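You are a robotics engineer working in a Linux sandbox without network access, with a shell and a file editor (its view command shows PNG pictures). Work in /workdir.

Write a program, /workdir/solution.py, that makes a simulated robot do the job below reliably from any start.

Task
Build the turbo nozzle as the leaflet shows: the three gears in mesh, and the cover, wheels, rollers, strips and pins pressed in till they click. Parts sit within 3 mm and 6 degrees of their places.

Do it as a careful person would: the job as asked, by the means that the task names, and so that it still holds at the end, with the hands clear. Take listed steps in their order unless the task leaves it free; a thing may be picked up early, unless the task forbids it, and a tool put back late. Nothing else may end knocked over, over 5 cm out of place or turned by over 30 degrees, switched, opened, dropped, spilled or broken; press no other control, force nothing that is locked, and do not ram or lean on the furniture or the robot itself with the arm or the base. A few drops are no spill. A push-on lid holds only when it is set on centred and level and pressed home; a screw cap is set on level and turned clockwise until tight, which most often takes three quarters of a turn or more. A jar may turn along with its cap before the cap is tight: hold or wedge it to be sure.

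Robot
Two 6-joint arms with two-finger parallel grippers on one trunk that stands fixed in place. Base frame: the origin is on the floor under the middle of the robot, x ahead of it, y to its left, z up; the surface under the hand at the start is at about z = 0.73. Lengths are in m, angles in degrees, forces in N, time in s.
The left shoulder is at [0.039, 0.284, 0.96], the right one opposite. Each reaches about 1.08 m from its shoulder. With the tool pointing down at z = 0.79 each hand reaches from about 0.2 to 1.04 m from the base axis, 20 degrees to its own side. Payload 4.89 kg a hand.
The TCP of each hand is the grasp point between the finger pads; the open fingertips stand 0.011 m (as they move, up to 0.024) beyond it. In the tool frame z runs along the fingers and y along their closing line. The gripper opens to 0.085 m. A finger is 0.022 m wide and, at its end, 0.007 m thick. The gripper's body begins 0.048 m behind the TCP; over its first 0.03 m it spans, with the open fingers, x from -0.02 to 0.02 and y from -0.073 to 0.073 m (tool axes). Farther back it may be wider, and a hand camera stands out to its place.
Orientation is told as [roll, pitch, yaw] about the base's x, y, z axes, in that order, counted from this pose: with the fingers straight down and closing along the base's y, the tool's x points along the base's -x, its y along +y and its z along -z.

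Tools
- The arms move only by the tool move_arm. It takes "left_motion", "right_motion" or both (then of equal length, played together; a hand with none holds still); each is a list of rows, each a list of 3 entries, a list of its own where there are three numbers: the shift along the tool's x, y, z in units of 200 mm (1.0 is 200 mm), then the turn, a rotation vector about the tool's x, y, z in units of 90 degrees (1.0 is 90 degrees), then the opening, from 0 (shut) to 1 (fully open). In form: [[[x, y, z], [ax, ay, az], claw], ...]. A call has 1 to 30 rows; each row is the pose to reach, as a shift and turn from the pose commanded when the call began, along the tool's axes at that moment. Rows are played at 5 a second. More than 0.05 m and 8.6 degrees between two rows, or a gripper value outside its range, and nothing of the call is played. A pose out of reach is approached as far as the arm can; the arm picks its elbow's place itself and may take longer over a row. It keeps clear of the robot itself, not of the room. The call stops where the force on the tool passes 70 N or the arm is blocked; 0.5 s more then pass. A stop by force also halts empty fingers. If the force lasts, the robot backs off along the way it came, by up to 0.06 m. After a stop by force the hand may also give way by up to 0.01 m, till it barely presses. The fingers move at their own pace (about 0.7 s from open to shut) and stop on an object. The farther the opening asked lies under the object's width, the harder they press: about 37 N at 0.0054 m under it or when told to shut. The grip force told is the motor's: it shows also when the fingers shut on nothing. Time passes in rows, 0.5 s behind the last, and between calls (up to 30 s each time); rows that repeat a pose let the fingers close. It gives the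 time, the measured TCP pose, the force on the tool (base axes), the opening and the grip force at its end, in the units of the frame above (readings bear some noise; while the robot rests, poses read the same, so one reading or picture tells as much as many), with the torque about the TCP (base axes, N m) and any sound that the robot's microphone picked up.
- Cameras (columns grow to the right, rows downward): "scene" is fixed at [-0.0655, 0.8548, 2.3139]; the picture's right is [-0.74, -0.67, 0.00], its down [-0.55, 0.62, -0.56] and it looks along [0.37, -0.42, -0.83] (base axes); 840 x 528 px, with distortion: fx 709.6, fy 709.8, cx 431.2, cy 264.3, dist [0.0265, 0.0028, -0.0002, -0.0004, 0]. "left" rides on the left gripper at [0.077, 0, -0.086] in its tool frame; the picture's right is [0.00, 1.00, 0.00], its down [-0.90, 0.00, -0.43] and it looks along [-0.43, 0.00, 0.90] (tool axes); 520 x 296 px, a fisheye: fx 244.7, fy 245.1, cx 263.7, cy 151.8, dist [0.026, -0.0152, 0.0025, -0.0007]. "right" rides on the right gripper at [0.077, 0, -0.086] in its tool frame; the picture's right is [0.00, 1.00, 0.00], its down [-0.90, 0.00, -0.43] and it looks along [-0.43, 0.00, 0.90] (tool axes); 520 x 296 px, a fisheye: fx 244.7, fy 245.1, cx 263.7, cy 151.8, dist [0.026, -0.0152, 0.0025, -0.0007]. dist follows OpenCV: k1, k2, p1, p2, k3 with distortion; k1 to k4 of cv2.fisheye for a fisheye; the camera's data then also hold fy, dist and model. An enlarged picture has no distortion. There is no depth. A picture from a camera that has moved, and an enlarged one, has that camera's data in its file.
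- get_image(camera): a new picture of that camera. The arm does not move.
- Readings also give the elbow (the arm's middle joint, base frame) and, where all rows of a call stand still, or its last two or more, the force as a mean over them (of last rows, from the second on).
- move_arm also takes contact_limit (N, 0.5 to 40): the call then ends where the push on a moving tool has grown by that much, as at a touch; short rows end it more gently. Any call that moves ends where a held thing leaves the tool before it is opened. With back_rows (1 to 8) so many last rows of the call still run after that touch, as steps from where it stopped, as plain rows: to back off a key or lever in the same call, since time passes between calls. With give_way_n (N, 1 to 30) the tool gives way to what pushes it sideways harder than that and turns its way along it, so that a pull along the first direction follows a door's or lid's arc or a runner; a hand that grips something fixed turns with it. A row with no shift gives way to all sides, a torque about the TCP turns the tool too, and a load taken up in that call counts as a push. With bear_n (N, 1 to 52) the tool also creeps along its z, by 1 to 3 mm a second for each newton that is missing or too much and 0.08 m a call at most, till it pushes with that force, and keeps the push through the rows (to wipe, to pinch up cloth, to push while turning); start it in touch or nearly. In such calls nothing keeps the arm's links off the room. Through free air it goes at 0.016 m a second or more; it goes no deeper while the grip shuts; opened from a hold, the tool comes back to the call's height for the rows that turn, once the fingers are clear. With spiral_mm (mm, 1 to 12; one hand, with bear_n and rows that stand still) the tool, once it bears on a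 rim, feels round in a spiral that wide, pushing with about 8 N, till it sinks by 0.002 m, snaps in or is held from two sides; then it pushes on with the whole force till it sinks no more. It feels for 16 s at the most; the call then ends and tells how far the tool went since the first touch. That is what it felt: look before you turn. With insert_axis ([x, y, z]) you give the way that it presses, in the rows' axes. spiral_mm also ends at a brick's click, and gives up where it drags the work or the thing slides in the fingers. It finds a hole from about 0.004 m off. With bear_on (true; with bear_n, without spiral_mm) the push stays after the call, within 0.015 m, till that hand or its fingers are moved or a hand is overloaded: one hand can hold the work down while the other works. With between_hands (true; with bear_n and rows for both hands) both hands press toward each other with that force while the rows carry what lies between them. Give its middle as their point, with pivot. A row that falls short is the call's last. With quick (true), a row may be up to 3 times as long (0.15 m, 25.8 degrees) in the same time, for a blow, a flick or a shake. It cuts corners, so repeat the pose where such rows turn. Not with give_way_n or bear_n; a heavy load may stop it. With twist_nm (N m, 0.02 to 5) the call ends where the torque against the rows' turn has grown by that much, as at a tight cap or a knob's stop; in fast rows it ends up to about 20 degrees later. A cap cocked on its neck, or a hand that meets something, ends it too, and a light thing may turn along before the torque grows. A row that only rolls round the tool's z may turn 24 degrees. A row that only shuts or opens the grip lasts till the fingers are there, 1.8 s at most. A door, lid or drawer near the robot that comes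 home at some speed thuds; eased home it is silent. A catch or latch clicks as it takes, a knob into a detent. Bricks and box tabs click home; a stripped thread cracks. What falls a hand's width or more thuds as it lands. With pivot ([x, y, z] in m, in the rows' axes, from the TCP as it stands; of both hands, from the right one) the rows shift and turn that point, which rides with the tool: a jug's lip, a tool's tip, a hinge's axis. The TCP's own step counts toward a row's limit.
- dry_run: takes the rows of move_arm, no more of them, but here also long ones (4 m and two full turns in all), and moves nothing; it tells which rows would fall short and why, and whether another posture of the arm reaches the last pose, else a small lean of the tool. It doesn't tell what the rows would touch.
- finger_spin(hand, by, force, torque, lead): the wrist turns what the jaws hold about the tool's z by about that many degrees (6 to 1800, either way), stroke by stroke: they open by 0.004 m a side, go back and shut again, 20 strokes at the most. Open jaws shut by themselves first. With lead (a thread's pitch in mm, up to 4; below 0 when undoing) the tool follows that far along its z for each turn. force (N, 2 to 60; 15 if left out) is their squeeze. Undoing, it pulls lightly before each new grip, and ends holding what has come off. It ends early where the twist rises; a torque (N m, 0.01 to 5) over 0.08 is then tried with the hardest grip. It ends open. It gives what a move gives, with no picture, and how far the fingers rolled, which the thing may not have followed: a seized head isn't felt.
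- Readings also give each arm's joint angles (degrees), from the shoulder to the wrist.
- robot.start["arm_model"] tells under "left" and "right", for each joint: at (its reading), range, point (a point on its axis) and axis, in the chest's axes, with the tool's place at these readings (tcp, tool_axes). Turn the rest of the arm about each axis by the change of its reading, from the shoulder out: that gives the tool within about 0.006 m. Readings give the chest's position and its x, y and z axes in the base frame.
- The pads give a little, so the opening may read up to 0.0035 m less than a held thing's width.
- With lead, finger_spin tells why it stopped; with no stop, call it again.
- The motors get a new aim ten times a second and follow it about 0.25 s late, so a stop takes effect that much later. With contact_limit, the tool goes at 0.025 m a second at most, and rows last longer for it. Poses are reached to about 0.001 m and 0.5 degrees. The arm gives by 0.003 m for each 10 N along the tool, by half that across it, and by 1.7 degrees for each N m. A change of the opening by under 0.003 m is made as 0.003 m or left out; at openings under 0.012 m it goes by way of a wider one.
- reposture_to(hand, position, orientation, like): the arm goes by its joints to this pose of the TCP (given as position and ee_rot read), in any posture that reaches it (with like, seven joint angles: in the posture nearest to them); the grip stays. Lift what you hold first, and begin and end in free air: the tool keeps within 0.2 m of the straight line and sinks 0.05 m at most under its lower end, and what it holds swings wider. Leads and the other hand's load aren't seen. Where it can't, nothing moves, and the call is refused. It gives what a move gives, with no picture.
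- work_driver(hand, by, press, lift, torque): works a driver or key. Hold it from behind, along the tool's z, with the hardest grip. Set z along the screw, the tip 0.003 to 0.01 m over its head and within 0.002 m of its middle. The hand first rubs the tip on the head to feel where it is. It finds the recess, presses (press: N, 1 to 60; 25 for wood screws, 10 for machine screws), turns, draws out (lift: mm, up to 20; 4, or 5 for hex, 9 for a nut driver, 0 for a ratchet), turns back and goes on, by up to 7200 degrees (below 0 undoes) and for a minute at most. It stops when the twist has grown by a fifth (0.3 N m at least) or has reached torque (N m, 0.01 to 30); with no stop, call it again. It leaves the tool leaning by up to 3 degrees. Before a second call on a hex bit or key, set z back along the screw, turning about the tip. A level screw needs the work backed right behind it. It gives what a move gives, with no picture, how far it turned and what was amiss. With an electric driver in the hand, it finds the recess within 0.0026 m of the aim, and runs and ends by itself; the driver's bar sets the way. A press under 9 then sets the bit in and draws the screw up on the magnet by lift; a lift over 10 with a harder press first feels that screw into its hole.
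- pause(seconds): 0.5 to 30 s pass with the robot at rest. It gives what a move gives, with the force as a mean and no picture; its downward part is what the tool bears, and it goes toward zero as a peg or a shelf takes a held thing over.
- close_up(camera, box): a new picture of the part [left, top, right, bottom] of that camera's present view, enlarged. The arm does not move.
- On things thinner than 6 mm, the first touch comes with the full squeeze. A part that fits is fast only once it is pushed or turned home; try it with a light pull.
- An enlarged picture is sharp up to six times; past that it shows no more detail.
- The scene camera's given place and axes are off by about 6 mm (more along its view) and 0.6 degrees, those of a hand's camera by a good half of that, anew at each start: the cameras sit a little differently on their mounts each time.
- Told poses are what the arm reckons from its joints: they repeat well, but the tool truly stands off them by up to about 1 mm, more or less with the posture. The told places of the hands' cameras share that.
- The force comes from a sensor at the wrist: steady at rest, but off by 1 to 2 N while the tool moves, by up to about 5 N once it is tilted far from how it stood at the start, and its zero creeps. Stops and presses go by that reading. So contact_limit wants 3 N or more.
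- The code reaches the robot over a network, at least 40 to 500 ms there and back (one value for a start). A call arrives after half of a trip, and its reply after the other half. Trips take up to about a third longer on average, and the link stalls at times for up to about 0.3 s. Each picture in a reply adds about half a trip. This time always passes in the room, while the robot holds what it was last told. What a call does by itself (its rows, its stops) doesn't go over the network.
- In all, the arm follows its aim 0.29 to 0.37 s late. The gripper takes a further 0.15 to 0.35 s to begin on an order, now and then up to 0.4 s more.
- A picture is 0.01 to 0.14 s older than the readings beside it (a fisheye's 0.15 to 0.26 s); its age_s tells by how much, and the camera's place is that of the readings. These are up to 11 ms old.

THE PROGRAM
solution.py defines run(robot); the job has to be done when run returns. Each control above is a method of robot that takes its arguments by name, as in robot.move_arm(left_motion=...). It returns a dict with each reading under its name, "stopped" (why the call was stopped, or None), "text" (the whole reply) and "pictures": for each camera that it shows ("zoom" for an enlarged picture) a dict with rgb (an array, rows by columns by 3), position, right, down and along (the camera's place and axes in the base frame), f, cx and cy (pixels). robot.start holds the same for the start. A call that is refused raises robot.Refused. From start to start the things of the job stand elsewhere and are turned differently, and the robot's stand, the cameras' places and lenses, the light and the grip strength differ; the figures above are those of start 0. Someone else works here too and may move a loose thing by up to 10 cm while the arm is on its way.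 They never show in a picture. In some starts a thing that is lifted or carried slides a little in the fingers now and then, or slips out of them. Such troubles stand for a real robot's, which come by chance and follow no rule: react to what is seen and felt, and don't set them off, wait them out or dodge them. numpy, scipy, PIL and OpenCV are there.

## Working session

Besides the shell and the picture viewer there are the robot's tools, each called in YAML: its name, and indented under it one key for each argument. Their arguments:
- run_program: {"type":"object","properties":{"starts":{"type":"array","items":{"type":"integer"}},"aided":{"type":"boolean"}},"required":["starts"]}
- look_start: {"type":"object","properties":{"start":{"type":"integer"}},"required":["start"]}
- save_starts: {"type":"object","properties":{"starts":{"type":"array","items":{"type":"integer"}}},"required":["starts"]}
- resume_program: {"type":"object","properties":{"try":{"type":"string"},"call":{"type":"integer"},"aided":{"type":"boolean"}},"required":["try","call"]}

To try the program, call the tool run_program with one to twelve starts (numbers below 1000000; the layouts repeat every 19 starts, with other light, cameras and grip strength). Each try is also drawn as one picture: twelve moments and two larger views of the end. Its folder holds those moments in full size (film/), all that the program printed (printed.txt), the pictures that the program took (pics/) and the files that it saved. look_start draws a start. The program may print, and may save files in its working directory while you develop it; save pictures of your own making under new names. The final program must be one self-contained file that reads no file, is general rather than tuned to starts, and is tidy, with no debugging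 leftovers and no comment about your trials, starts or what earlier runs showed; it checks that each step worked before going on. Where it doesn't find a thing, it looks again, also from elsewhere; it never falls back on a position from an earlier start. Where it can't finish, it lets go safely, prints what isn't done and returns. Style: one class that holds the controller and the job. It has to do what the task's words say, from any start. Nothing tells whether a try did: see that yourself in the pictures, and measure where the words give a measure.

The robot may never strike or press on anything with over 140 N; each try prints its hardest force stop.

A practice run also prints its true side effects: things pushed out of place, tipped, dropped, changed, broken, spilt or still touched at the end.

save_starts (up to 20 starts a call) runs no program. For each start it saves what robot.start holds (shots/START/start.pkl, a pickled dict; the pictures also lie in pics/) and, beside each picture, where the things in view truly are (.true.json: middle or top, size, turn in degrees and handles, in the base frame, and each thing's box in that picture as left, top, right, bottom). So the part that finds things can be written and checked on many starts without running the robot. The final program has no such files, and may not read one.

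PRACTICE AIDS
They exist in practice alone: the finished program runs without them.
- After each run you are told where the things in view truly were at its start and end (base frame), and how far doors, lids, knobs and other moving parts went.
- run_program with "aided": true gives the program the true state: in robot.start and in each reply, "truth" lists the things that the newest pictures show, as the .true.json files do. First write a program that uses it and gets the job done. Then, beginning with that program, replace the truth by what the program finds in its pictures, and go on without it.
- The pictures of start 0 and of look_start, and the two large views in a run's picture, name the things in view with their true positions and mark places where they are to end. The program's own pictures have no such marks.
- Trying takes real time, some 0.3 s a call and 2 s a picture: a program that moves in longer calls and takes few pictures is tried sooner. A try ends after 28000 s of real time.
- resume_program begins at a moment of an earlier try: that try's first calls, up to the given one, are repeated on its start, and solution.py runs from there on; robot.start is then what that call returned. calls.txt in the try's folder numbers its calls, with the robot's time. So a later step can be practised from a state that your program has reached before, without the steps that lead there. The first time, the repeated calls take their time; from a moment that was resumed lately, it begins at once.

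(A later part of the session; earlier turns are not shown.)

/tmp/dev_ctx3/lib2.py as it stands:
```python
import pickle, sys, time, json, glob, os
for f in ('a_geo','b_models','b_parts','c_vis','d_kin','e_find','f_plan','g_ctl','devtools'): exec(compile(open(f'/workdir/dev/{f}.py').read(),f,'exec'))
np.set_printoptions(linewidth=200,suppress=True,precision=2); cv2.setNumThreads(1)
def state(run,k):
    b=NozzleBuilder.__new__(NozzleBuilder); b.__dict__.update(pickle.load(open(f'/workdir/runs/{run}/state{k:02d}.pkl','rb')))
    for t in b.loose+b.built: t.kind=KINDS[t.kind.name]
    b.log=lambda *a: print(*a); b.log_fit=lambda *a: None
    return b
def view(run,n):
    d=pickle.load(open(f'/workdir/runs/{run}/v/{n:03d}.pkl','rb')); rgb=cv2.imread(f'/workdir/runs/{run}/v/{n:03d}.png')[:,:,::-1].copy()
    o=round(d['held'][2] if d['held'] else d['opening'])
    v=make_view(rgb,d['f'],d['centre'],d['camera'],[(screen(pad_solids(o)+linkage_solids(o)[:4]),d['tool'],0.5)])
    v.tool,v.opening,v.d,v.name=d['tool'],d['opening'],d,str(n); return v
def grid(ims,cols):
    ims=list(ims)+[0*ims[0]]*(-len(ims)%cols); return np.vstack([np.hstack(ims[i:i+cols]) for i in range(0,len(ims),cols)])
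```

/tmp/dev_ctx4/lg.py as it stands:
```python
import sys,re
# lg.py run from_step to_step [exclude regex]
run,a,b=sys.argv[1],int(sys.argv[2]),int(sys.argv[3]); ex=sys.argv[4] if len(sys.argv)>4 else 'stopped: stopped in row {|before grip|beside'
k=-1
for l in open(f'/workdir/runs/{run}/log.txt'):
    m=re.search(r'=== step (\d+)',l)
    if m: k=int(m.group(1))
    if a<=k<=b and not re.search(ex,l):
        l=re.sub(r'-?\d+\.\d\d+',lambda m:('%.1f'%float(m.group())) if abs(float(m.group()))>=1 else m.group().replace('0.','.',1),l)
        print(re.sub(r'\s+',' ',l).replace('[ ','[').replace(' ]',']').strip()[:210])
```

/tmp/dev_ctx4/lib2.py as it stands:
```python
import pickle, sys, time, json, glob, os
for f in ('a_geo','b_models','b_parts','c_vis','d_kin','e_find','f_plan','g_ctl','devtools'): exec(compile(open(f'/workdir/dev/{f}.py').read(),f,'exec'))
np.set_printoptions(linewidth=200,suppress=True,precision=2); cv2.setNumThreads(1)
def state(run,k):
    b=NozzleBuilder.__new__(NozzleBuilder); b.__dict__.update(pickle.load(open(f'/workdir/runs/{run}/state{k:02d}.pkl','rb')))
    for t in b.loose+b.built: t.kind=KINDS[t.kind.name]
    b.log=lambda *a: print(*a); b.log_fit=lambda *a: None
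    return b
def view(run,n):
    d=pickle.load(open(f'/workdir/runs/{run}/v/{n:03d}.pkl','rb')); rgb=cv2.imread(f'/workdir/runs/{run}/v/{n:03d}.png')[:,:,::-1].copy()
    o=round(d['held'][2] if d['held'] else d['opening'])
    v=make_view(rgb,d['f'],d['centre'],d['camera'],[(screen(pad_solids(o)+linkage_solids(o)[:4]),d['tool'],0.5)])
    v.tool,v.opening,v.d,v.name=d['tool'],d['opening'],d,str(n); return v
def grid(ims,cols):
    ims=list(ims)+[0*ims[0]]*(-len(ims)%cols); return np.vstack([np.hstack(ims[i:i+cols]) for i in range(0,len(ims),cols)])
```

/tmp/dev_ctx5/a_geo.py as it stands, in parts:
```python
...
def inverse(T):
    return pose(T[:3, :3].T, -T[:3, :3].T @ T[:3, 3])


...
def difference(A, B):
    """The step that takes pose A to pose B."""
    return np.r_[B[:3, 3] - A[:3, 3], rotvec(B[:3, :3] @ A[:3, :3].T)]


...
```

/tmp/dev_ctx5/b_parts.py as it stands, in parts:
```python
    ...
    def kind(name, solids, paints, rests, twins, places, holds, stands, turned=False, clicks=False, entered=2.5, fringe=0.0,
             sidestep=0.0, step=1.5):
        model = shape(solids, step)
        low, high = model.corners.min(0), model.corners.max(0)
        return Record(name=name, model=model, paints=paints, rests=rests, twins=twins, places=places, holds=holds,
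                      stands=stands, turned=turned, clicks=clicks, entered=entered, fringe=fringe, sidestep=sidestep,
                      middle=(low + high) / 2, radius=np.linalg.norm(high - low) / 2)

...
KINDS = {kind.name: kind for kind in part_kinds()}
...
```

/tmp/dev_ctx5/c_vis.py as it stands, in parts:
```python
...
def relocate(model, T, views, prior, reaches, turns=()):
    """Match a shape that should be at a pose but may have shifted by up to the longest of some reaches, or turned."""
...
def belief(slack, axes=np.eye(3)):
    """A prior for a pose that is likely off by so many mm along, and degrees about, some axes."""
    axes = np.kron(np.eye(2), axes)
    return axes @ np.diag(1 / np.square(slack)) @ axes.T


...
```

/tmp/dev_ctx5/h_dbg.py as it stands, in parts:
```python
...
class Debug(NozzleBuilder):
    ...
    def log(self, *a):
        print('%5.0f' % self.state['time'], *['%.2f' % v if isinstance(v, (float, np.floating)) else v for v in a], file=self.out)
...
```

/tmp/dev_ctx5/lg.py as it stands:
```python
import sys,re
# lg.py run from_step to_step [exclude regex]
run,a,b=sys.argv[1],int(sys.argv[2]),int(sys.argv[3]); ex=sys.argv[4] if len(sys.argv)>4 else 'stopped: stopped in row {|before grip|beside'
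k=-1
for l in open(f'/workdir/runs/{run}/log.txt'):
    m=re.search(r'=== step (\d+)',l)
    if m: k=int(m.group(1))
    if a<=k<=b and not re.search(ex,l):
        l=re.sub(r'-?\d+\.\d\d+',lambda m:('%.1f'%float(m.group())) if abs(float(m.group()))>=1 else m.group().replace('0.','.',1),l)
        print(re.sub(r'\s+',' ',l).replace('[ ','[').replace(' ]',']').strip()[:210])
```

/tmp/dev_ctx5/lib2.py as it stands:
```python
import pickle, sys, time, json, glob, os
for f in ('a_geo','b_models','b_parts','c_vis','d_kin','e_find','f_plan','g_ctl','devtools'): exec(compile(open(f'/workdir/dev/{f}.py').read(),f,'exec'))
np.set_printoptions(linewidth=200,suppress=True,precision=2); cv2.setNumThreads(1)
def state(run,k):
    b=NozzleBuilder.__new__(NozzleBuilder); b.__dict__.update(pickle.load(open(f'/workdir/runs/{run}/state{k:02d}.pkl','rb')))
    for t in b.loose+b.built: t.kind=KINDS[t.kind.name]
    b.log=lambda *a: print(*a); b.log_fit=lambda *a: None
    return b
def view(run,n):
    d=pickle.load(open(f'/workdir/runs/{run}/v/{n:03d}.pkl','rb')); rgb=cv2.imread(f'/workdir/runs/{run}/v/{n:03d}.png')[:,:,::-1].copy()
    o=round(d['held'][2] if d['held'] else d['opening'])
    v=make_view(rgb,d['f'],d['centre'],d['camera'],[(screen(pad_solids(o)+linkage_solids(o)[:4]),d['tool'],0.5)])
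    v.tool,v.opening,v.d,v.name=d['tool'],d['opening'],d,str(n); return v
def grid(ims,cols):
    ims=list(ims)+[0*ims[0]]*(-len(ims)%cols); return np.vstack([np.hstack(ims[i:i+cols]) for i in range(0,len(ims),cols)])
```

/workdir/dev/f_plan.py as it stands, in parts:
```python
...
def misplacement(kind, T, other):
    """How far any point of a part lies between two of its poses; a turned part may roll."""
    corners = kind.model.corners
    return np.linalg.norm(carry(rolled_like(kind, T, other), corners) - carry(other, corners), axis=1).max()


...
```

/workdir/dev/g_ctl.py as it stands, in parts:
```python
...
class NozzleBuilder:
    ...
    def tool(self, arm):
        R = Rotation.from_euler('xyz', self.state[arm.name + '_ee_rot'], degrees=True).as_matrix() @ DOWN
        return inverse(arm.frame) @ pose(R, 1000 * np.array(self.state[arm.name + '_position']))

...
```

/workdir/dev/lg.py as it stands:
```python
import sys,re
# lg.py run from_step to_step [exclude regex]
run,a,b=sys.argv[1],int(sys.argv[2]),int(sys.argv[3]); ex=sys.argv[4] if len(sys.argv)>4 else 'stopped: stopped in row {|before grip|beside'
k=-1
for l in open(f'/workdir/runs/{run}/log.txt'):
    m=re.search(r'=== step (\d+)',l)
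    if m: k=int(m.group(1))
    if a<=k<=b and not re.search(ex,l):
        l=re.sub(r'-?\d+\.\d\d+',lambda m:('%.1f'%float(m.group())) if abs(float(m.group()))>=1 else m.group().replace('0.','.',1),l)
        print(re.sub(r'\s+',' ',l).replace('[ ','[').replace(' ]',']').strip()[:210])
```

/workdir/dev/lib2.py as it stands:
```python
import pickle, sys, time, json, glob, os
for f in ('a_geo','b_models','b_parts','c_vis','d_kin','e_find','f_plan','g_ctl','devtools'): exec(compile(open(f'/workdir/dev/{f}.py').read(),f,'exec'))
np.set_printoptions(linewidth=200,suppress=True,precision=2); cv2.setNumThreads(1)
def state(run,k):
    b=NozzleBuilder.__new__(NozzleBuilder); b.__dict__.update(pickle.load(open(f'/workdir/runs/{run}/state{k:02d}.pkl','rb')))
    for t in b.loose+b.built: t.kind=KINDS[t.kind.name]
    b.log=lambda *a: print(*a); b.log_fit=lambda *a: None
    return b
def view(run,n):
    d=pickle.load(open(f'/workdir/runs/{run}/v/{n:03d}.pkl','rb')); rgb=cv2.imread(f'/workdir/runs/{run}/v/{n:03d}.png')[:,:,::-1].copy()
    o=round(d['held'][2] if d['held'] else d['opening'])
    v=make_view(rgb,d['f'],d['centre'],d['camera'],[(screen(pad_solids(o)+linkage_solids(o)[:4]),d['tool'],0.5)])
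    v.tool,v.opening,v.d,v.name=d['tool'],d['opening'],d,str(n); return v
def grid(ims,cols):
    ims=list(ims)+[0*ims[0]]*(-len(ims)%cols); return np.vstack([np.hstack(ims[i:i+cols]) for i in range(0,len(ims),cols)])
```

View /workdir/pics/m.png

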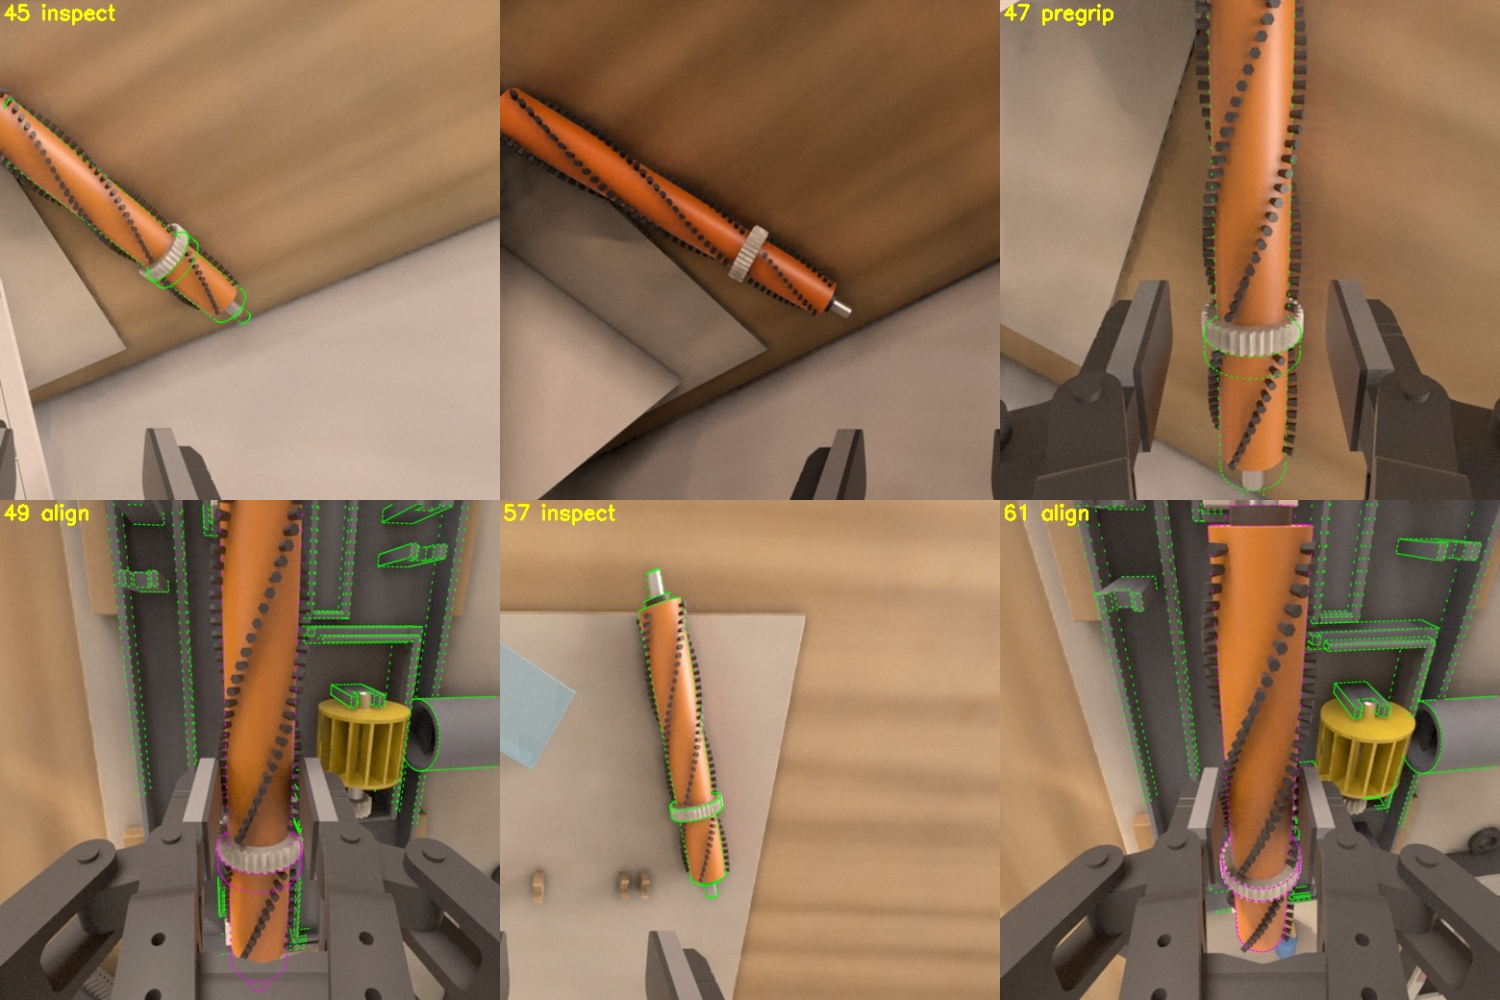

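```bash
cd /workdir; X='scan|beside|stopped: stopped in row|eased|lifted|housing'; python3 dev/lg.py 020_start38 10 12 "$X" | cut -c1-150 | head -60; echo; python3 dev/lg.py 020_start49 1 2 "$X" | cut -c1-150 | head -12;  python3 dev/lg.py 020_start49 8 10 'beside|stopped: stopped in row|eased|lifted|housing' | cut -c1-170 | head -70
```

```text
791 === step 10 wheel call 327 real 1956 cpu 133
800 inspect wheel -> wheel [69.6 -280.2 10.4] [0. 1. -0.] 1.3 .81 .93 -.08 pic 111
800 plan right VIA c6.6 w38 -38/ 0> 52/ 0 open 50 45 to [-140. -290. 6.] tip [0. -3.5 2.7] pic 111
809 before grip [0.4 -.01 .61 -.15 .07 0.] .88 282
815 gripped 38 37.7 39.4 [-.13 3.4 -1.0] [-.77 -.23 .11 .08 .14 .06]
817 in hand [.18 .32 -.21 .07 -.15 -.05] .83 237 pic 113
822 LOST wheel [-43.6 -277.7 100.2] .00
831 inspect wheel -> wheel [191.2 -34.9 11.0] [-0. 1. -0.] 1.3 .81 .92 .47 pic 115
831 plan right VIA c6.8 w38 45/ 0>-45/ 0 open 50 45 to [-140. -30. 6.] tip [0. 2.7 -6.9] pic 115
844 before grip [-.49 -.42 -0.3 -.29 .08 0.] .82 262
850 gripped 38 37.7 39.2 [-.26 3.5 -1.4] [.07 .45 -.18 .01 -.17 .06]
852 in hand [-0.1 .36 0. -.28 -.06 -.28] .87 238 pic 117
862 in hand [.34 .01 .81 .12 .35 .12] .84 239 pic 118
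866 touch [-.07 .33 .12 -.17 -0. -0.] [-0.3 0.4 1.1]
876 inspect wheel -> wheel [-139.2 -30.3 5.0] [.02 0. 1.] 1.3 .83 .88 -.95 pic 120
876 plan right final c0.1 w12 0/ 0> 0/ 0 open 24 19 to [70.1 88. 27.] tip [0. 0. 10.] pic 120
882 before grip [.25 -.34 .55 -.04 0. .07] .89 158
888 gripped 12 11.9 39.7 [-.18 .53 -.17] [.12 .25 .23 .06 -0. -.23]
890 in hand [.19 .01 -.22 .38 -0. -.28] .92 99 pic 122
896 in hand [.15 -0. -.21 -.01 0. -.01] .89 100 pic 123
903 touch [.28 -.01 .27 -.08 .01 .18] F [-0.6 -0.1 4.6] at [-17. -23.] w 11.9
906 heard: snap
906 push 24 [.38 .09 .17 -.08 -.09 .18] F [-4.4 -3.1 20.] at [-3. -7.] w 11.9
910 seated [-0.1 0.2 0.1 -.04 -0. .17] .81 151 off .30 clicked pic 124
910 === step 11 wheel call 377 real 2263 cpu 146
970 inspect wheel -> wheel [-4.9 -303.1 10.6] [.04 .94 .34] 1.3 .83 .93 -.02 pic 133
970 plan right VIA c4.4 w38 -40/ 3> 30/ 0 open 50 45 to [-140. -300. 6.] tip [0. -1.6 -2.8] pic 133
979 before grip [.18 .31 .55 -.29 -.08 .19] .91 222
985 gripped 38 38.1 39.7 [-.24 3.9 -1.1] [.15 -.61 -.44 .24 -.11 -.18]
986 in hand [-.01 .35 -.16 .58 0.2 -1.0] .83 216 pic 135
993 LOST wheel [-140.0 -291.2 102.2] .00
1007 inspect wheel -> wheel [-120.3 -219.7 -1.4] [.34 .94 .05] 1.3 .83 .92 .02 pic 138
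1007 plan right VIA c5.4 w38 26/ 5>-45/ 0 open 50 45 to [-140. -320. 6.] tip [0. -1.3 5.5] pic 138
1019 before grip [-.25 -.31 .36 -.06 0.1 -.04] .86 262
1025 gripped 38 38.1 39.8 [-.23 -1.1 1.1] [.56 -.17 .09 -.02 -.07 0.1]
1027 in hand [-.12 .11 .13 0.4 -.07 0.4] .88 243 pic 140
1037 in hand [-.13 .21 -.05 .04 -.18 .04] .93 244 pic 141
1040 touch [-.32 -.29 .59 .14 0. .03] [0.4 2. 0.7]
1050 inspect wheel -> wheel [-142.8 -320.7 6.0] [-.34 0. .94] 1.2 .80 .82 .05 pic 143
1050 plan right final c0.0 w12 0/ 0> 0/ 0 open 24 19 to [70.1 -88. 27.] tip [0. 0. 8.5] pic 143
1057 before grip [.06 0.1 .07 .06 .03 -.02] .81 158
1062 gripped 12 11.9 40.0 [.24 .66 0.] [-.02 -.53 .34 .25 .03 -.07]
1064 in hand [.32 .14 .25 -.24 0. .02] .87 94 pic 145
1071 in hand [.23 .12 -.09 -.13 -0. -.08] .87 94 pic 146
1078 touch [.06 .34 -.39 -.03 -.18 -.16] F [-0.5 -0.4 4.3] at [-22. 1.] w 11.9
1080 heard: snap
1080 push 24 [.17 .44 -.49 -.03 -.18 -.16] F [-5.1 -2.6 20.7] at [-6. -1.] w 11.9
1085 seated [-.04 -.09 -.28 -0. -0. -.25] .78 150 off .34 clicked pic 147
1085 === step 12 sole call 449 real 2680 cpu 168
1093 inspect sole -> sole [178.3 -235.4 12.1] [-0. 0. 1.] 1.1 .85 .58 .23 pic 149
1098 way round [.78 .63]
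1098 plan right final c8.3 w13 7/ 0> 8/ 0 open 25 20 to [0. 0. 29.3] tip [-21.5 3.0 10.9] pic 150
1106 before grip [-.15 -.03 .39 .21 -.41 -.02] .88 352
1112 gripped 13 12.9 39.8 [.64 .88 .07] [-0.6 .28 .45 .12 -.03 -.21]
1114 in hand [.01 .18 -.25 .18 .27 -.22] .84 292 pic 152
1120 in hand [.02 .11 -.09 -.11 -.01 0.] .90 308 pic 153
1127 touch [.19 .04 1.1 -0.1 -.06 .19] F [0. 0.6 2.2] at [-40. -35.] w 12.9
1130 seated [-.22 .08 .67 -.05 .34 .08] .90 363 off .94 pic 154

142 === step 1 bearing block call 63 real 360 cpu 39
150 inspect bearing block -> bearing block [3.4 431.4 -6.2] [-.03 1. -.01] 1.3 .84 .88 -.27 pic 28
150 plan left final c6.2 w26 46/ 2>-45/ 0 open 38 33 to [0. -97. 20.] tip [0. -2.6 6.8] pic 28
158 before grip [.08 .21 -.34 1.0 .58 -.08] .89 149
163 gripped 26 26.0 36.6 [.48 -.26 .43] [.24 .39 .43 .01 0.1 -.08]
164 in hand [-.05 .31 .15 -.66 -.06 -.24] .82 121 pic 30
169 LOST bearing block [11.4 311.6 103.4] .00
177 inspect bearing block -> idler gear [238.9 255.7 -.88] [-.07 0. 1.] 1.0 .60 .82 -.25 pic 32
191 inspect bearing block -> bearing block [-5.1 409.9 1.6] [-.15 0.9 -0.4] 1.2 .88 .69 -.06 pic 35
191 plan left VIA c10.7 w26 54/ 9>-60/ 0 open 38 33 to [-70. 490. 4.] tip [0. -3.6 9.0] pic 35
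199 before grip [-.31 -0.4 -0.3 -.14 .33 -0.2] .89 130
204 gripped 26 26.0 37.0 [1.0 -.13 .41] [.25 0.2 .13 .01 -.11 .05]
516 === step 8 bristle strip call 234 real 1442 cpu 80
524 inspect bristle strip -> bristle strip [-66.5 -411.9 -6.7] [-1. .01 0.] 1.0 .58 .85 .42 pic 82
524 plan right VIA c13.0 w70 -0/ 0> 0/ 0 open 82 77 to [-150. -333. -7.4] tip [2.4 0. 6.] pic 82
537 before grip [-.08 -.66 -.41 -1.1 .61 .01] .66 188
543 gripped 70.0 70.1 37.1 [.29 -0.4 .27] [.43 .38 .42 -.06 .27 .13]
544 in hand [-.21 -.11 .52 -.44 -.24 .05] .75 159 pic 84
551 in hand [-.06 .13 .09 -.11 -0.2 -.04] .74 158 pic 85
555 touch [.36 0.1 .22 .02 .04 -.26] [0.3 -1.1 0.8]
565 inspect bristle strip -> bristle strip [-149.4 -331.9 -7.2] [-1. .01 .02] 1.0 .58 .90 -.28 pic 87
565 plan right VIA c8.5 w70 -36/ 0> 52/ 0 open 82 77 to [-180. -240. -3.] tip [2.0 0. 1.5] pic 87
575 before grip [-.17 2.1 0.3 1.6 0.1 -1.2] .62 218
580 gripped 70.0 70.1 36.7 [1.6 -1.5 3.] [.23 .54 .31 -.16 -.18 .24]
582 in hand [-.13 -.01 -.41 -.38 -.31 .27] .58 179 pic 89
592 LOST bristle strip [-165.4 -240.3 52.1] .00
601 inspect bristle strip -> bristle strip [-82.8 -239.0 1.5] [-.84 -.02 -.54] 1.0 .53 .94 -1.8 pic 91
601 plan right VIA c12.9 w70 -18/ 1> 15/ 0 open 82 77 to [-180. -233. -7.4] tip [-1.4 0. -.39] pic 91
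608 before grip [.24 .59 .78 -1.1 .81 -.66] .74 202
614 gripped 70.0 70.1 36.5 [.46 -.66 1.6] [-.03 .03 -.12 -.26 -.18 -.03]
615 in hand [-.02 .01 0.1 .14 -.56 .15] .71 193 pic 93
624 in hand [-0.4 -.59 1.3 -.11 -.77 .09] .58 202 pic 94
627 touch [.53 -.25 10.8 .16 .01 .19] [-0.5 -0.4 0.8]
636 inspect bristle strip -> bristle strip [-180.5 -233.7 .31] [-.97 .23 .01] .84 .53 .62 -.18 pic 96
636 plan right VIA c9.7 w70 -46/13> 45/ 0 open 82 77 to [-190. -140. -3.] tip [5.3 0. 1.1] pic 96
648 before grip [-.29 2.3 .56 1.0 .46 -.51] .63 217
654 gripped 70.0 70.1 37.2 [1.7 -.85 3.0] [0.5 .17 .17 -.31 -.01 .18]
656 in hand [.12 0. -.03 -.01 -.29 .13] .64 173 pic 98
666 in hand [-.01 -.04 .08 -.07 .38 -.03] .63 172 pic 99
670 touch [.08 -.22 -.35 -.22 .33 -.07] [0.2 -1.8 -0.8]
679 inspect bristle strip -> bristle strip [-189.5 -140.4 -3.2] [-0. 0. 1.] .91 .55 .72 -.29 pic 101
679 plan right final c2.5 w12 -0/ 0> 0/ 0 open 24 16 to [36. 92. 21.] tip [0. 0. 3.5] pic 101
688 before grip [-.47 .69 .24 .91 -.39 -.39] .65 180
694 gripped 11.6 12.1 36.4 [.66 -.65 .22] [.07 -.09 .01 -.21 .25 .22]
695 in hand [0.2 .24 -.99 .29 2.9 .13] .73 206 pic 103
702 in hand [.25 .09 -.43 .01 .42 -.16] .72 205 pic 104
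708 touch [.14 -.57 4.3 .17 .05 .23] F [-0.1 -0.2 0.] at w 12.1
710 heard: snap
710 push 24 [.24 .03 1.0 .07 -.15 .22] F [-3.5 -2.9 16.5] at [3. -15.] w 12.1
715 seated [-.45 -.06 .48 .44 1.5 .47] .58 224 off 1.3 clicked pic 105
715 === step 9 bristle strip call 317 real 1898 cpu 105
721 scan [20 0] [('bristle strip', [63.0, -64.0, 15.0], .65), ('bristle strip', [-35.0, 53.0, 15.0], .79), ('bristle strip', [-38.0, -97.0, 15.0], .82), ('bristle strip',
740 inspect bristle strip -> bristle strip [60.0 125.2 9.4] [-.96 -0. -.27] .47 .35 .38 .92 pic 108
753 inspect bristle strip -> bristle strip [-15.8 -107.7 16.1] [-.99 -.07 -.11] .59 .36 .46 8.1 pic 110
766 inspect bristle strip -> bristle strip [-11.2 52.0 3.4] [-.97 -.01 -.23] .38 .61 .20 -4.3 pic 112
773 inspect bristle strip -> bristle strip [-13.0 125.5 8.9] [-.96 0. -.27] .60 .37 .46 .46 pic 114
786 inspect bristle strip -> wheel [81.8 -74.9 16.1] [-.01 .05 1.] .28 .16 .38 -2.1 pic 116
797 scan [200 130] [] pic 117
807 scan [200 -130] [] pic 118
822 scan [200 400] [] pic 119
830 scan [200 -400] [] pic 120
839 scan [-70 400] [] pic 121
845 scan [-70 -400] [('bristle strip', [-148.0, -233.0, 3.0], 1.1)] pic 122
855 inspect bristle strip -> bristle strip [-148.1 -232.9 -7.3] [-1. .04 -.02] 1.1 .60 .90 -1.5 pic 124
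855 plan right VIA c9.0 w70 54/ 2>-38/ 0 open 82 77 to [-180. -340. -3.] tip [5.9 0. 2.8] pic 124
864 before grip [-.62 .75 -.64 -1.2 0.4 -0.9] .70 220
870 gripped 70.0 70.1 36.9 [-.23 -2.4 1.3] [.24 .44 0.2 0.1 0. .04]
871 in hand [.55 -.52 -.18 .48 -.85 0.4] .70 185 pic 126
881 in hand [-.12 .23 -.25 .14 -.58 -0.1] .68 184 pic 127
884 touch [.04 -.13 .58 -.13 .26 .09] [-0.7 -1.5 0.]
893 inspect bristle strip -> bristle strip [-180.5 -339.8 -.88] [-.03 0. 1.] 1.0 .60 .83 1.8 pic 129
893 plan right final c2.6 w12 2/ 2> 0/ 0 open 24 16 to [36. -92. 21.] tip [0. 0. 3.5] pic 129
901 before grip [-.53 0.3 -.16 1.4 -.92 -.24] .68 167
906 gripped 11.6 12.1 37.0 [.57 -1.1 .52] [.31 .31 .15 .11 .01 -.17]
908 slip? [1.1 .36 -2.9 -1.2 2.5 -.08] .71 vs .67
908 in hand [.19 .37 -.59 -1.1 -.69 -.05] .67 239 pic 131
914 in hand [.02 .24 -.41 -.18 3.1 -.11] .70 238 pic 132
921 touch [.33 -.39 6.4 -.19 -.22 .04] F [0.2 -0.6 -0.9] at w 12.1
923 leaned [.44 -.09 3.6 -.39 -.21 -.06] F [-0.8 -0.9 6.8] at [-27. -30.] w 12.1
925 heard: snap
925 push 24 [.43 -.29 2.1 -.19 -.12 .04] F [-5.3 -2.4 20.7] at [-4. -14.] w 12.1
930 seated [-.46 -.23 2.5 -1.7 1.2 -.09] .62 288 off 3.7 clicked pic 133
```

```bash
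cd /workdir; export OMP_NUM_THREADS=1 OPENBLAS_NUM_THREADS=1; cat > dev/t29.py <<'E'
exec(open('/workdir/dev/lib2.py').read())
runs=sorted(os.path.basename(p) for p in glob.glob('/workdir/runs/020_start*'))[int(sys.argv[1])::2]
out=[]
for run in runs:
    L=open(f'/workdir/runs/{run}/log.txt').read().split('\n')
    for l in L:
        if ' in hand ' in l:
            n=int(l.split()[-1]); v=view(run,n); kind=KINDS[v.d['held'][0]]; axes=v.tool[:3,:3]; E=v.tool@inverse(v.d['held'][1])
            a=relocate(kind.model,E,[v],belief((0.7,0.4,0.7,1,1.5,1),axes),(1.5,))
            s=relocate(kind.model,E,[v],belief((2,0.4,3,1,8,1),axes),(4,12),[x*axes[:,1] for x in (-28,-14,14,28)])
            K=np.kron(np.eye(2),axes).T
            out.append(dict(run=run,n=n,kind=kind.name,w=v.d['held'][2],a=a,s=s,da=K@difference(E,a.T),ds=K@difference(E,s.T),apart=misplacement(kind,a.T,s.T),moved=misplacement(kind,E,a.T)))
pickle.dump([{k:(x.__dict__ if k in 'as' else x) for k,x in o.items()} for o in out],open(f'/tmp/slip{sys.argv[1]}.pkl','wb'))
E
time (python3 dev/t29.py 0 & python3 dev/t29.py 1; wait); cat > dev/t30.py <<'E'
import pickle,numpy as np
np.set_printoptions(linewidth=200,suppress=True,precision=1,sign=' ',floatmode='fixed')
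D=sorted(sum((pickle.load(open(f'/tmp/slip{i}.pkl','rb')) for i in (0,1)),[]),key=lambda o:(o['kind'],o['run'],o['n']))
print(len(D))
for o in D:
    a,s=o['a'],o['s']
    if (o['apart']>1.5 and s['even_share']>a['even_share']+0.04) or o['moved']>2.0:
        print(o['run'][-2:],o['n'],o['kind'][:7],'w%.0f'%o['w'],'tight',o['da'][[0,2,4]],'%.2f %.2f'%(a['share'],a['even_share']),'slip',o['ds'][[0,2,4]],'%.2f %.2f'%(s['share'],s['even_share']),s['total'])
E
python3 dev/t30.py
```

```text
557
38 31 bearing w13 tight [ 0.9  2.0  0.1] 0.76 0.78 slip [-0.3  4.3  1.1] 0.88 0.89 117
50 29 bearing w13 tight [-0.2  0.5  0.9] 0.82 0.82 slip [  0.9   1.1  14.1] 0.88 0.88 81
50 30 bearing w13 tight [ 0.0  0.1  0.3] 0.84 0.83 slip [  0.4   2.5  13.4] 0.89 0.89 82
38 97 bristle w12 tight [ 0.1  0.1 -0.4] 0.69 0.64 slip [  5.5   2.6 -23.8] 0.60 0.73 169
38 103 bristle w70 tight [ 1.4  1.4  1.7] 0.68 0.66 slip [ 1.4  1.3  1.8] 0.68 0.66 184
46 72 bristle w70 tight [ 0.5 -0.6  3.3] 0.81 0.74 slip [-0.1  0.1 -5.8] 0.77 0.80 182
46 73 bristle w70 tight [ 0.3  0.1  0.3] 0.75 0.71 slip [-0.6  1.2 -6.5] 0.75 0.77 180
46 84 bristle w70 tight [-0.0  0.3 -0.6] 0.82 0.77 slip [-0.8  0.7 -8.7] 0.86 0.85 180
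46 89 bristle w12 tight [-0.2 -0.4  2.5] 0.67 0.63 slip [-0.4  0.5 -0.6] 0.66 0.61 202
47 88 bristle w12 tight [-0.2  0.4  0.2] 0.54 0.51 slip [  0.1   0.2 -26.0] 0.52 0.60 164
47 89 bristle w12 tight [ 0.1  0.1 -0.2] 0.54 0.49 slip [  9.9   6.6 -14.4] 0.49 0.58 171
48 82 bristle w12 tight [ 0.0 -1.2  2.5] 0.65 0.59 slip [ 1.6 -1.0 14.0] 0.63 0.57 209
48 93 bristle w12 tight [-0.2 -0.1 -0.2] 0.58 0.55 slip [ 0.9 -2.1  3.7] 0.66 0.60 207
48 94 bristle w12 tight [ 0.2  0.0  0.3] 0.55 0.48 slip [ 11.1   4.5 -16.0] 0.54 0.63 199
49 99 bristle w70 tight [-0.0  0.1  0.4] 0.63 0.51 slip [ 1.0 -1.2  0.5] 0.66 0.60 173
49 103 bristle w12 tight [ 0.2 -1.0  2.9] 0.73 0.69 slip [ 1.3 -4.1  2.5] 0.76 0.67 204
49 127 bristle w70 tight [-0.1 -0.2 -0.6] 0.68 0.68 slip [-0.0 -0.5 -3.2] 0.71 0.75 183
49 132 bristle w12 tight [ 0.0 -0.4  3.1] 0.70 0.58 slip [  7.7   3.1 -23.7] 0.59 0.68 168
51 96 bristle w70 tight [-0.1  0.1  0.0] 0.59 0.52 slip [ 1.4 -2.1  0.5] 0.63 0.62 167
51 100 bristle w12 tight [-0.1 -0.4  0.0] 0.61 0.55 slip [  0.1  -1.7 -27.0] 0.55 0.62 131
51 116 bristle w12 tight [-0.2 -1.1  3.2] 0.67 0.63 slip [ -0.3   0.1 -26.3] 0.50 0.61 189
52 72 bristle w70 tight [-0.4 -0.4 -0.3] 0.63 0.57 slip [-3.0 -0.5  1.2] 0.40 0.47 190
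52 73 bristle w70 tight [ 0.1 -0.0 -0.6] 0.61 0.53 slip [-1.7  2.4 -0.7] 0.65 0.59 194
52 96 bristle w12 tight [-0.0  0.0 -0.5] 0.67 0.61 slip [  9.6   6.6 -15.7] 0.64 0.71 200
53 73 bristle w12 tight [-0.1 -0.5 -0.7] 0.67 0.66 slip [ 0.8 -2.8 -1.2] 0.76 0.72 230
53 84 bristle w12 tight [ 0.1 -0.4  2.1] 0.70 0.64 slip [  9.8   4.6 -25.0] 0.61 0.68 172
54 110 bristle w70 tight [ 0.3 -0.4 -2.7] 0.80 0.74 slip [ 0.2 -0.7 -7.7] 0.78 0.83 178
55 85 bristle w12 tight [ 0.4 -0.9  4.2] 0.67 0.61 slip [-0.2  0.6  0.0] 0.62 0.59 203
55 92 bristle w70 tight [-0.2  0.1  0.0] 0.53 0.48 slip [ 0.8 -1.2  0.4] 0.58 0.53 176
55 97 bristle w12 tight [ 0.1 -0.4  0.1] 0.60 0.51 slip [  9.2   2.4 -22.0] 0.57 0.65 163
56 78 bristle w12 tight [ 0.1 -0.2  0.4] 0.60 0.51 slip [  2.0   6.3 -25.4] 0.50 0.58 138
56 83 bristle w70 tight [-0.3 -0.6 -0.3] 0.55 0.43 slip [ 3.0 -1.5 -1.2] 0.47 0.49 173
56 84 bristle w70 tight [ 0.1 -0.4  0.2] 0.62 0.55 slip [ 1.6 -2.3  0.6] 0.65 0.63 165
38 62 brush r w30 tight [ 0.3  0.3 -1.2] 0.45 0.45 slip [ 1.0  0.6 -3.2] 0.50 0.53 153
47 48 brush r w30 tight [ 0.1  0.1 -1.1] 0.51 0.53 slip [ 0.4  0.1 -1.7] 0.53 0.56 152
49 60 brush r w30 tight [-0.1 -0.1 -1.0] 0.54 0.54 slip [ 0.4 -0.1 -1.6] 0.55 0.59 156
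54 48 brush r w30 tight [ 0.1  0.2 -0.2] 0.45 0.43 slip [ 4.6  4.4  0.4] 0.53 0.53 169
54 49 brush r w30 tight [-0.0 -0.0 -0.1] 0.51 0.48 slip [ 5.7  2.6  1.2] 0.57 0.54 168
54 50 brush r w30 tight [ 0.1 -0.2  2.5] 0.51 0.48 slip [ 5.7  1.8  4.0] 0.57 0.53 166
54 52 brush r w30 tight [-0.3 -0.1  3.2] 0.49 0.49 slip [ 4.4  4.0  0.6] 0.50 0.52 171
54 55 brush r w30 tight [ 0.1  0.2 -0.3] 0.43 0.45 slip [-1.9 -1.4 10.3] 0.58 0.55 162
54 56 brush r w30 tight [ 0.4  0.4  2.5] 0.43 0.43 slip [ 0.2 -2.4  9.0] 0.53 0.57 157
55 50 brush r w30 tight [-0.1  0.6  3.0] 0.65 0.67 slip [-0.2  0.5  3.4] 0.66 0.68 190
55 51 brush r w30 tight [-0.1  0.1  2.1] 0.63 0.65 slip [-0.1  0.1  2.2] 0.63 0.65 188
55 52 brush r w30 tight [ 0.1 -0.4 -2.0] 0.63 0.65 slip [ 0.1 -0.4 -2.1] 0.63 0.65 187
50 59 cover w52 tight [-0.5 -0.7  1.7] 0.72 0.72 slip [-0.4 -0.9  1.8] 0.72 0.72 154
50 61 cover w52 tight [-2.4 -0.7  0.7] 0.35 0.30 slip [  0.4  -2.5 -12.8] 0.64 0.54 129
50 65 cover w52 tight [-0.3  0.1 -0.0] 0.59 0.51 slip [-1.6 -5.3 11.2] 0.77 0.77 153
54 75 cover w52 tight [-0.8 -0.3 -0.3] 0.41 0.36 slip [ 2.0 -5.8 -8.4] 0.60 0.56 129
54 76 cover w52 tight [-0.7 -0.3  3.5] 0.58 0.60 slip [-0.4 -1.7  3.6] 0.54 0.56 129
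56 54 cover w52 tight [-0.6  3.1 -0.0] 0.82 0.82 slip [-0.7  3.4 -0.2] 0.83 0.84 136
38 37 idler g w8 tight [ 0.3  0.1 -0.0] 0.81 0.79 slip [ 1.4 -2.1 -0.5] 0.94 0.94 31
47 36 idler g w8 tight [-0.4 -0.5 -0.0] 0.81 0.80 slip [-1.1  1.2 -3.5] 0.87 0.87 30
47 37 idler g w8 tight [ 0.3  0.1 -0.0] 0.79 0.74 slip [ 1.4 -2.4  5.6] 0.86 0.85 32
50 42 idler g w8 tight [ 0.6  0.4 -0.0] 0.84 0.79 slip [ 1.4 -1.5  4.3] 0.87 0.85 41
51 40 idler g w8 tight [-0.2 -0.4  0.0] 0.79 0.80 slip [-0.3 -6.4 -0.3] 0.91 0.92 16
51 41 idler g w8 tight [ 0.2  0.3  0.0] 0.81 0.82 slip [-0.9 -4.7  0.0] 0.91 0.91 16
51 42 idler g w8 tight [ 0.2  0.1 -0.0] 0.73 0.74 slip [ 2.1  2.1 -0.0] 0.80 0.79 32
51 43 idler g w8 tight [ 0.2  0.0  0.0] 0.75 0.76 slip [ 0.3 -6.4 -1.2] 0.83 0.84 20
51 44 idler g w8 tight [-0.7 -0.4 -0.0] 0.75 0.62 slip [ 1.0  4.4 -1.0] 0.79 0.78 47
51 48 idler g w8 tight [-0.1 -0.0 -0.0] 0.68 0.72 slip [ 1.6 -2.9 -1.0] 0.85 0.85 22
51 54 idler g w8 tight [ 0.0  0.0 -0.0] 0.76 0.78 slip [ 1.6 -2.7 -0.4] 0.86 0.85 20
51 55 idler g w8 tight [ 0.3 -0.0  0.0] 0.82 0.84 slip [-1.0  2.2 -1.1] 0.92 0.92 24
52 36 idler g w8 tight [ 0.7  0.3 -0.0] 0.83 0.81 slip [ 0.1  1.7 -3.6] 0.89 0.88 32
52 37 idler g w8 tight [ 0.3  0.3  0.0] 0.84 0.82 slip [ 1.3 -1.7  0.1] 0.90 0.89 31
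53 36 idler g w8 tight [-0.2 -0.1 -0.0] 0.75 0.70 slip [-1.9  0.4  2.0] 0.75 0.75 36
54 36 idler g w8 tight [-0.0  0.2  0.0] 0.77 0.76 slip [ 1.2 -2.3  2.6] 0.86 0.87 29
54 37 idler g w8 tight [ 0.1 -0.1 -0.0] 0.79 0.78 slip [ 1.2 -2.4  0.7] 0.87 0.86 30
49 187 lock pi w18 tight [-2.0 -0.7 -0.2] 0.75 0.75 slip [-2.2 -0.4 -0.3] 0.76 0.76 129
55 137 lock pi w18 tight [-0.6 -0.3  0.1] 0.79 0.79 slip [-0.7  1.0  4.7] 0.83 0.83 90
52 66 roller w18 tight [ 1.7  0.8  1.1] 0.80 0.79 slip [ 1.8  0.8  1.2] 0.81 0.80 137
51 61 turbine w31 tight [ 0.5  1.6  0.0] 0.71 0.71 slip [ 0.3  2.4  6.3] 0.76 0.76 135
real	1m46.921s
user	3m9.313s
sys	0m6.507s
```

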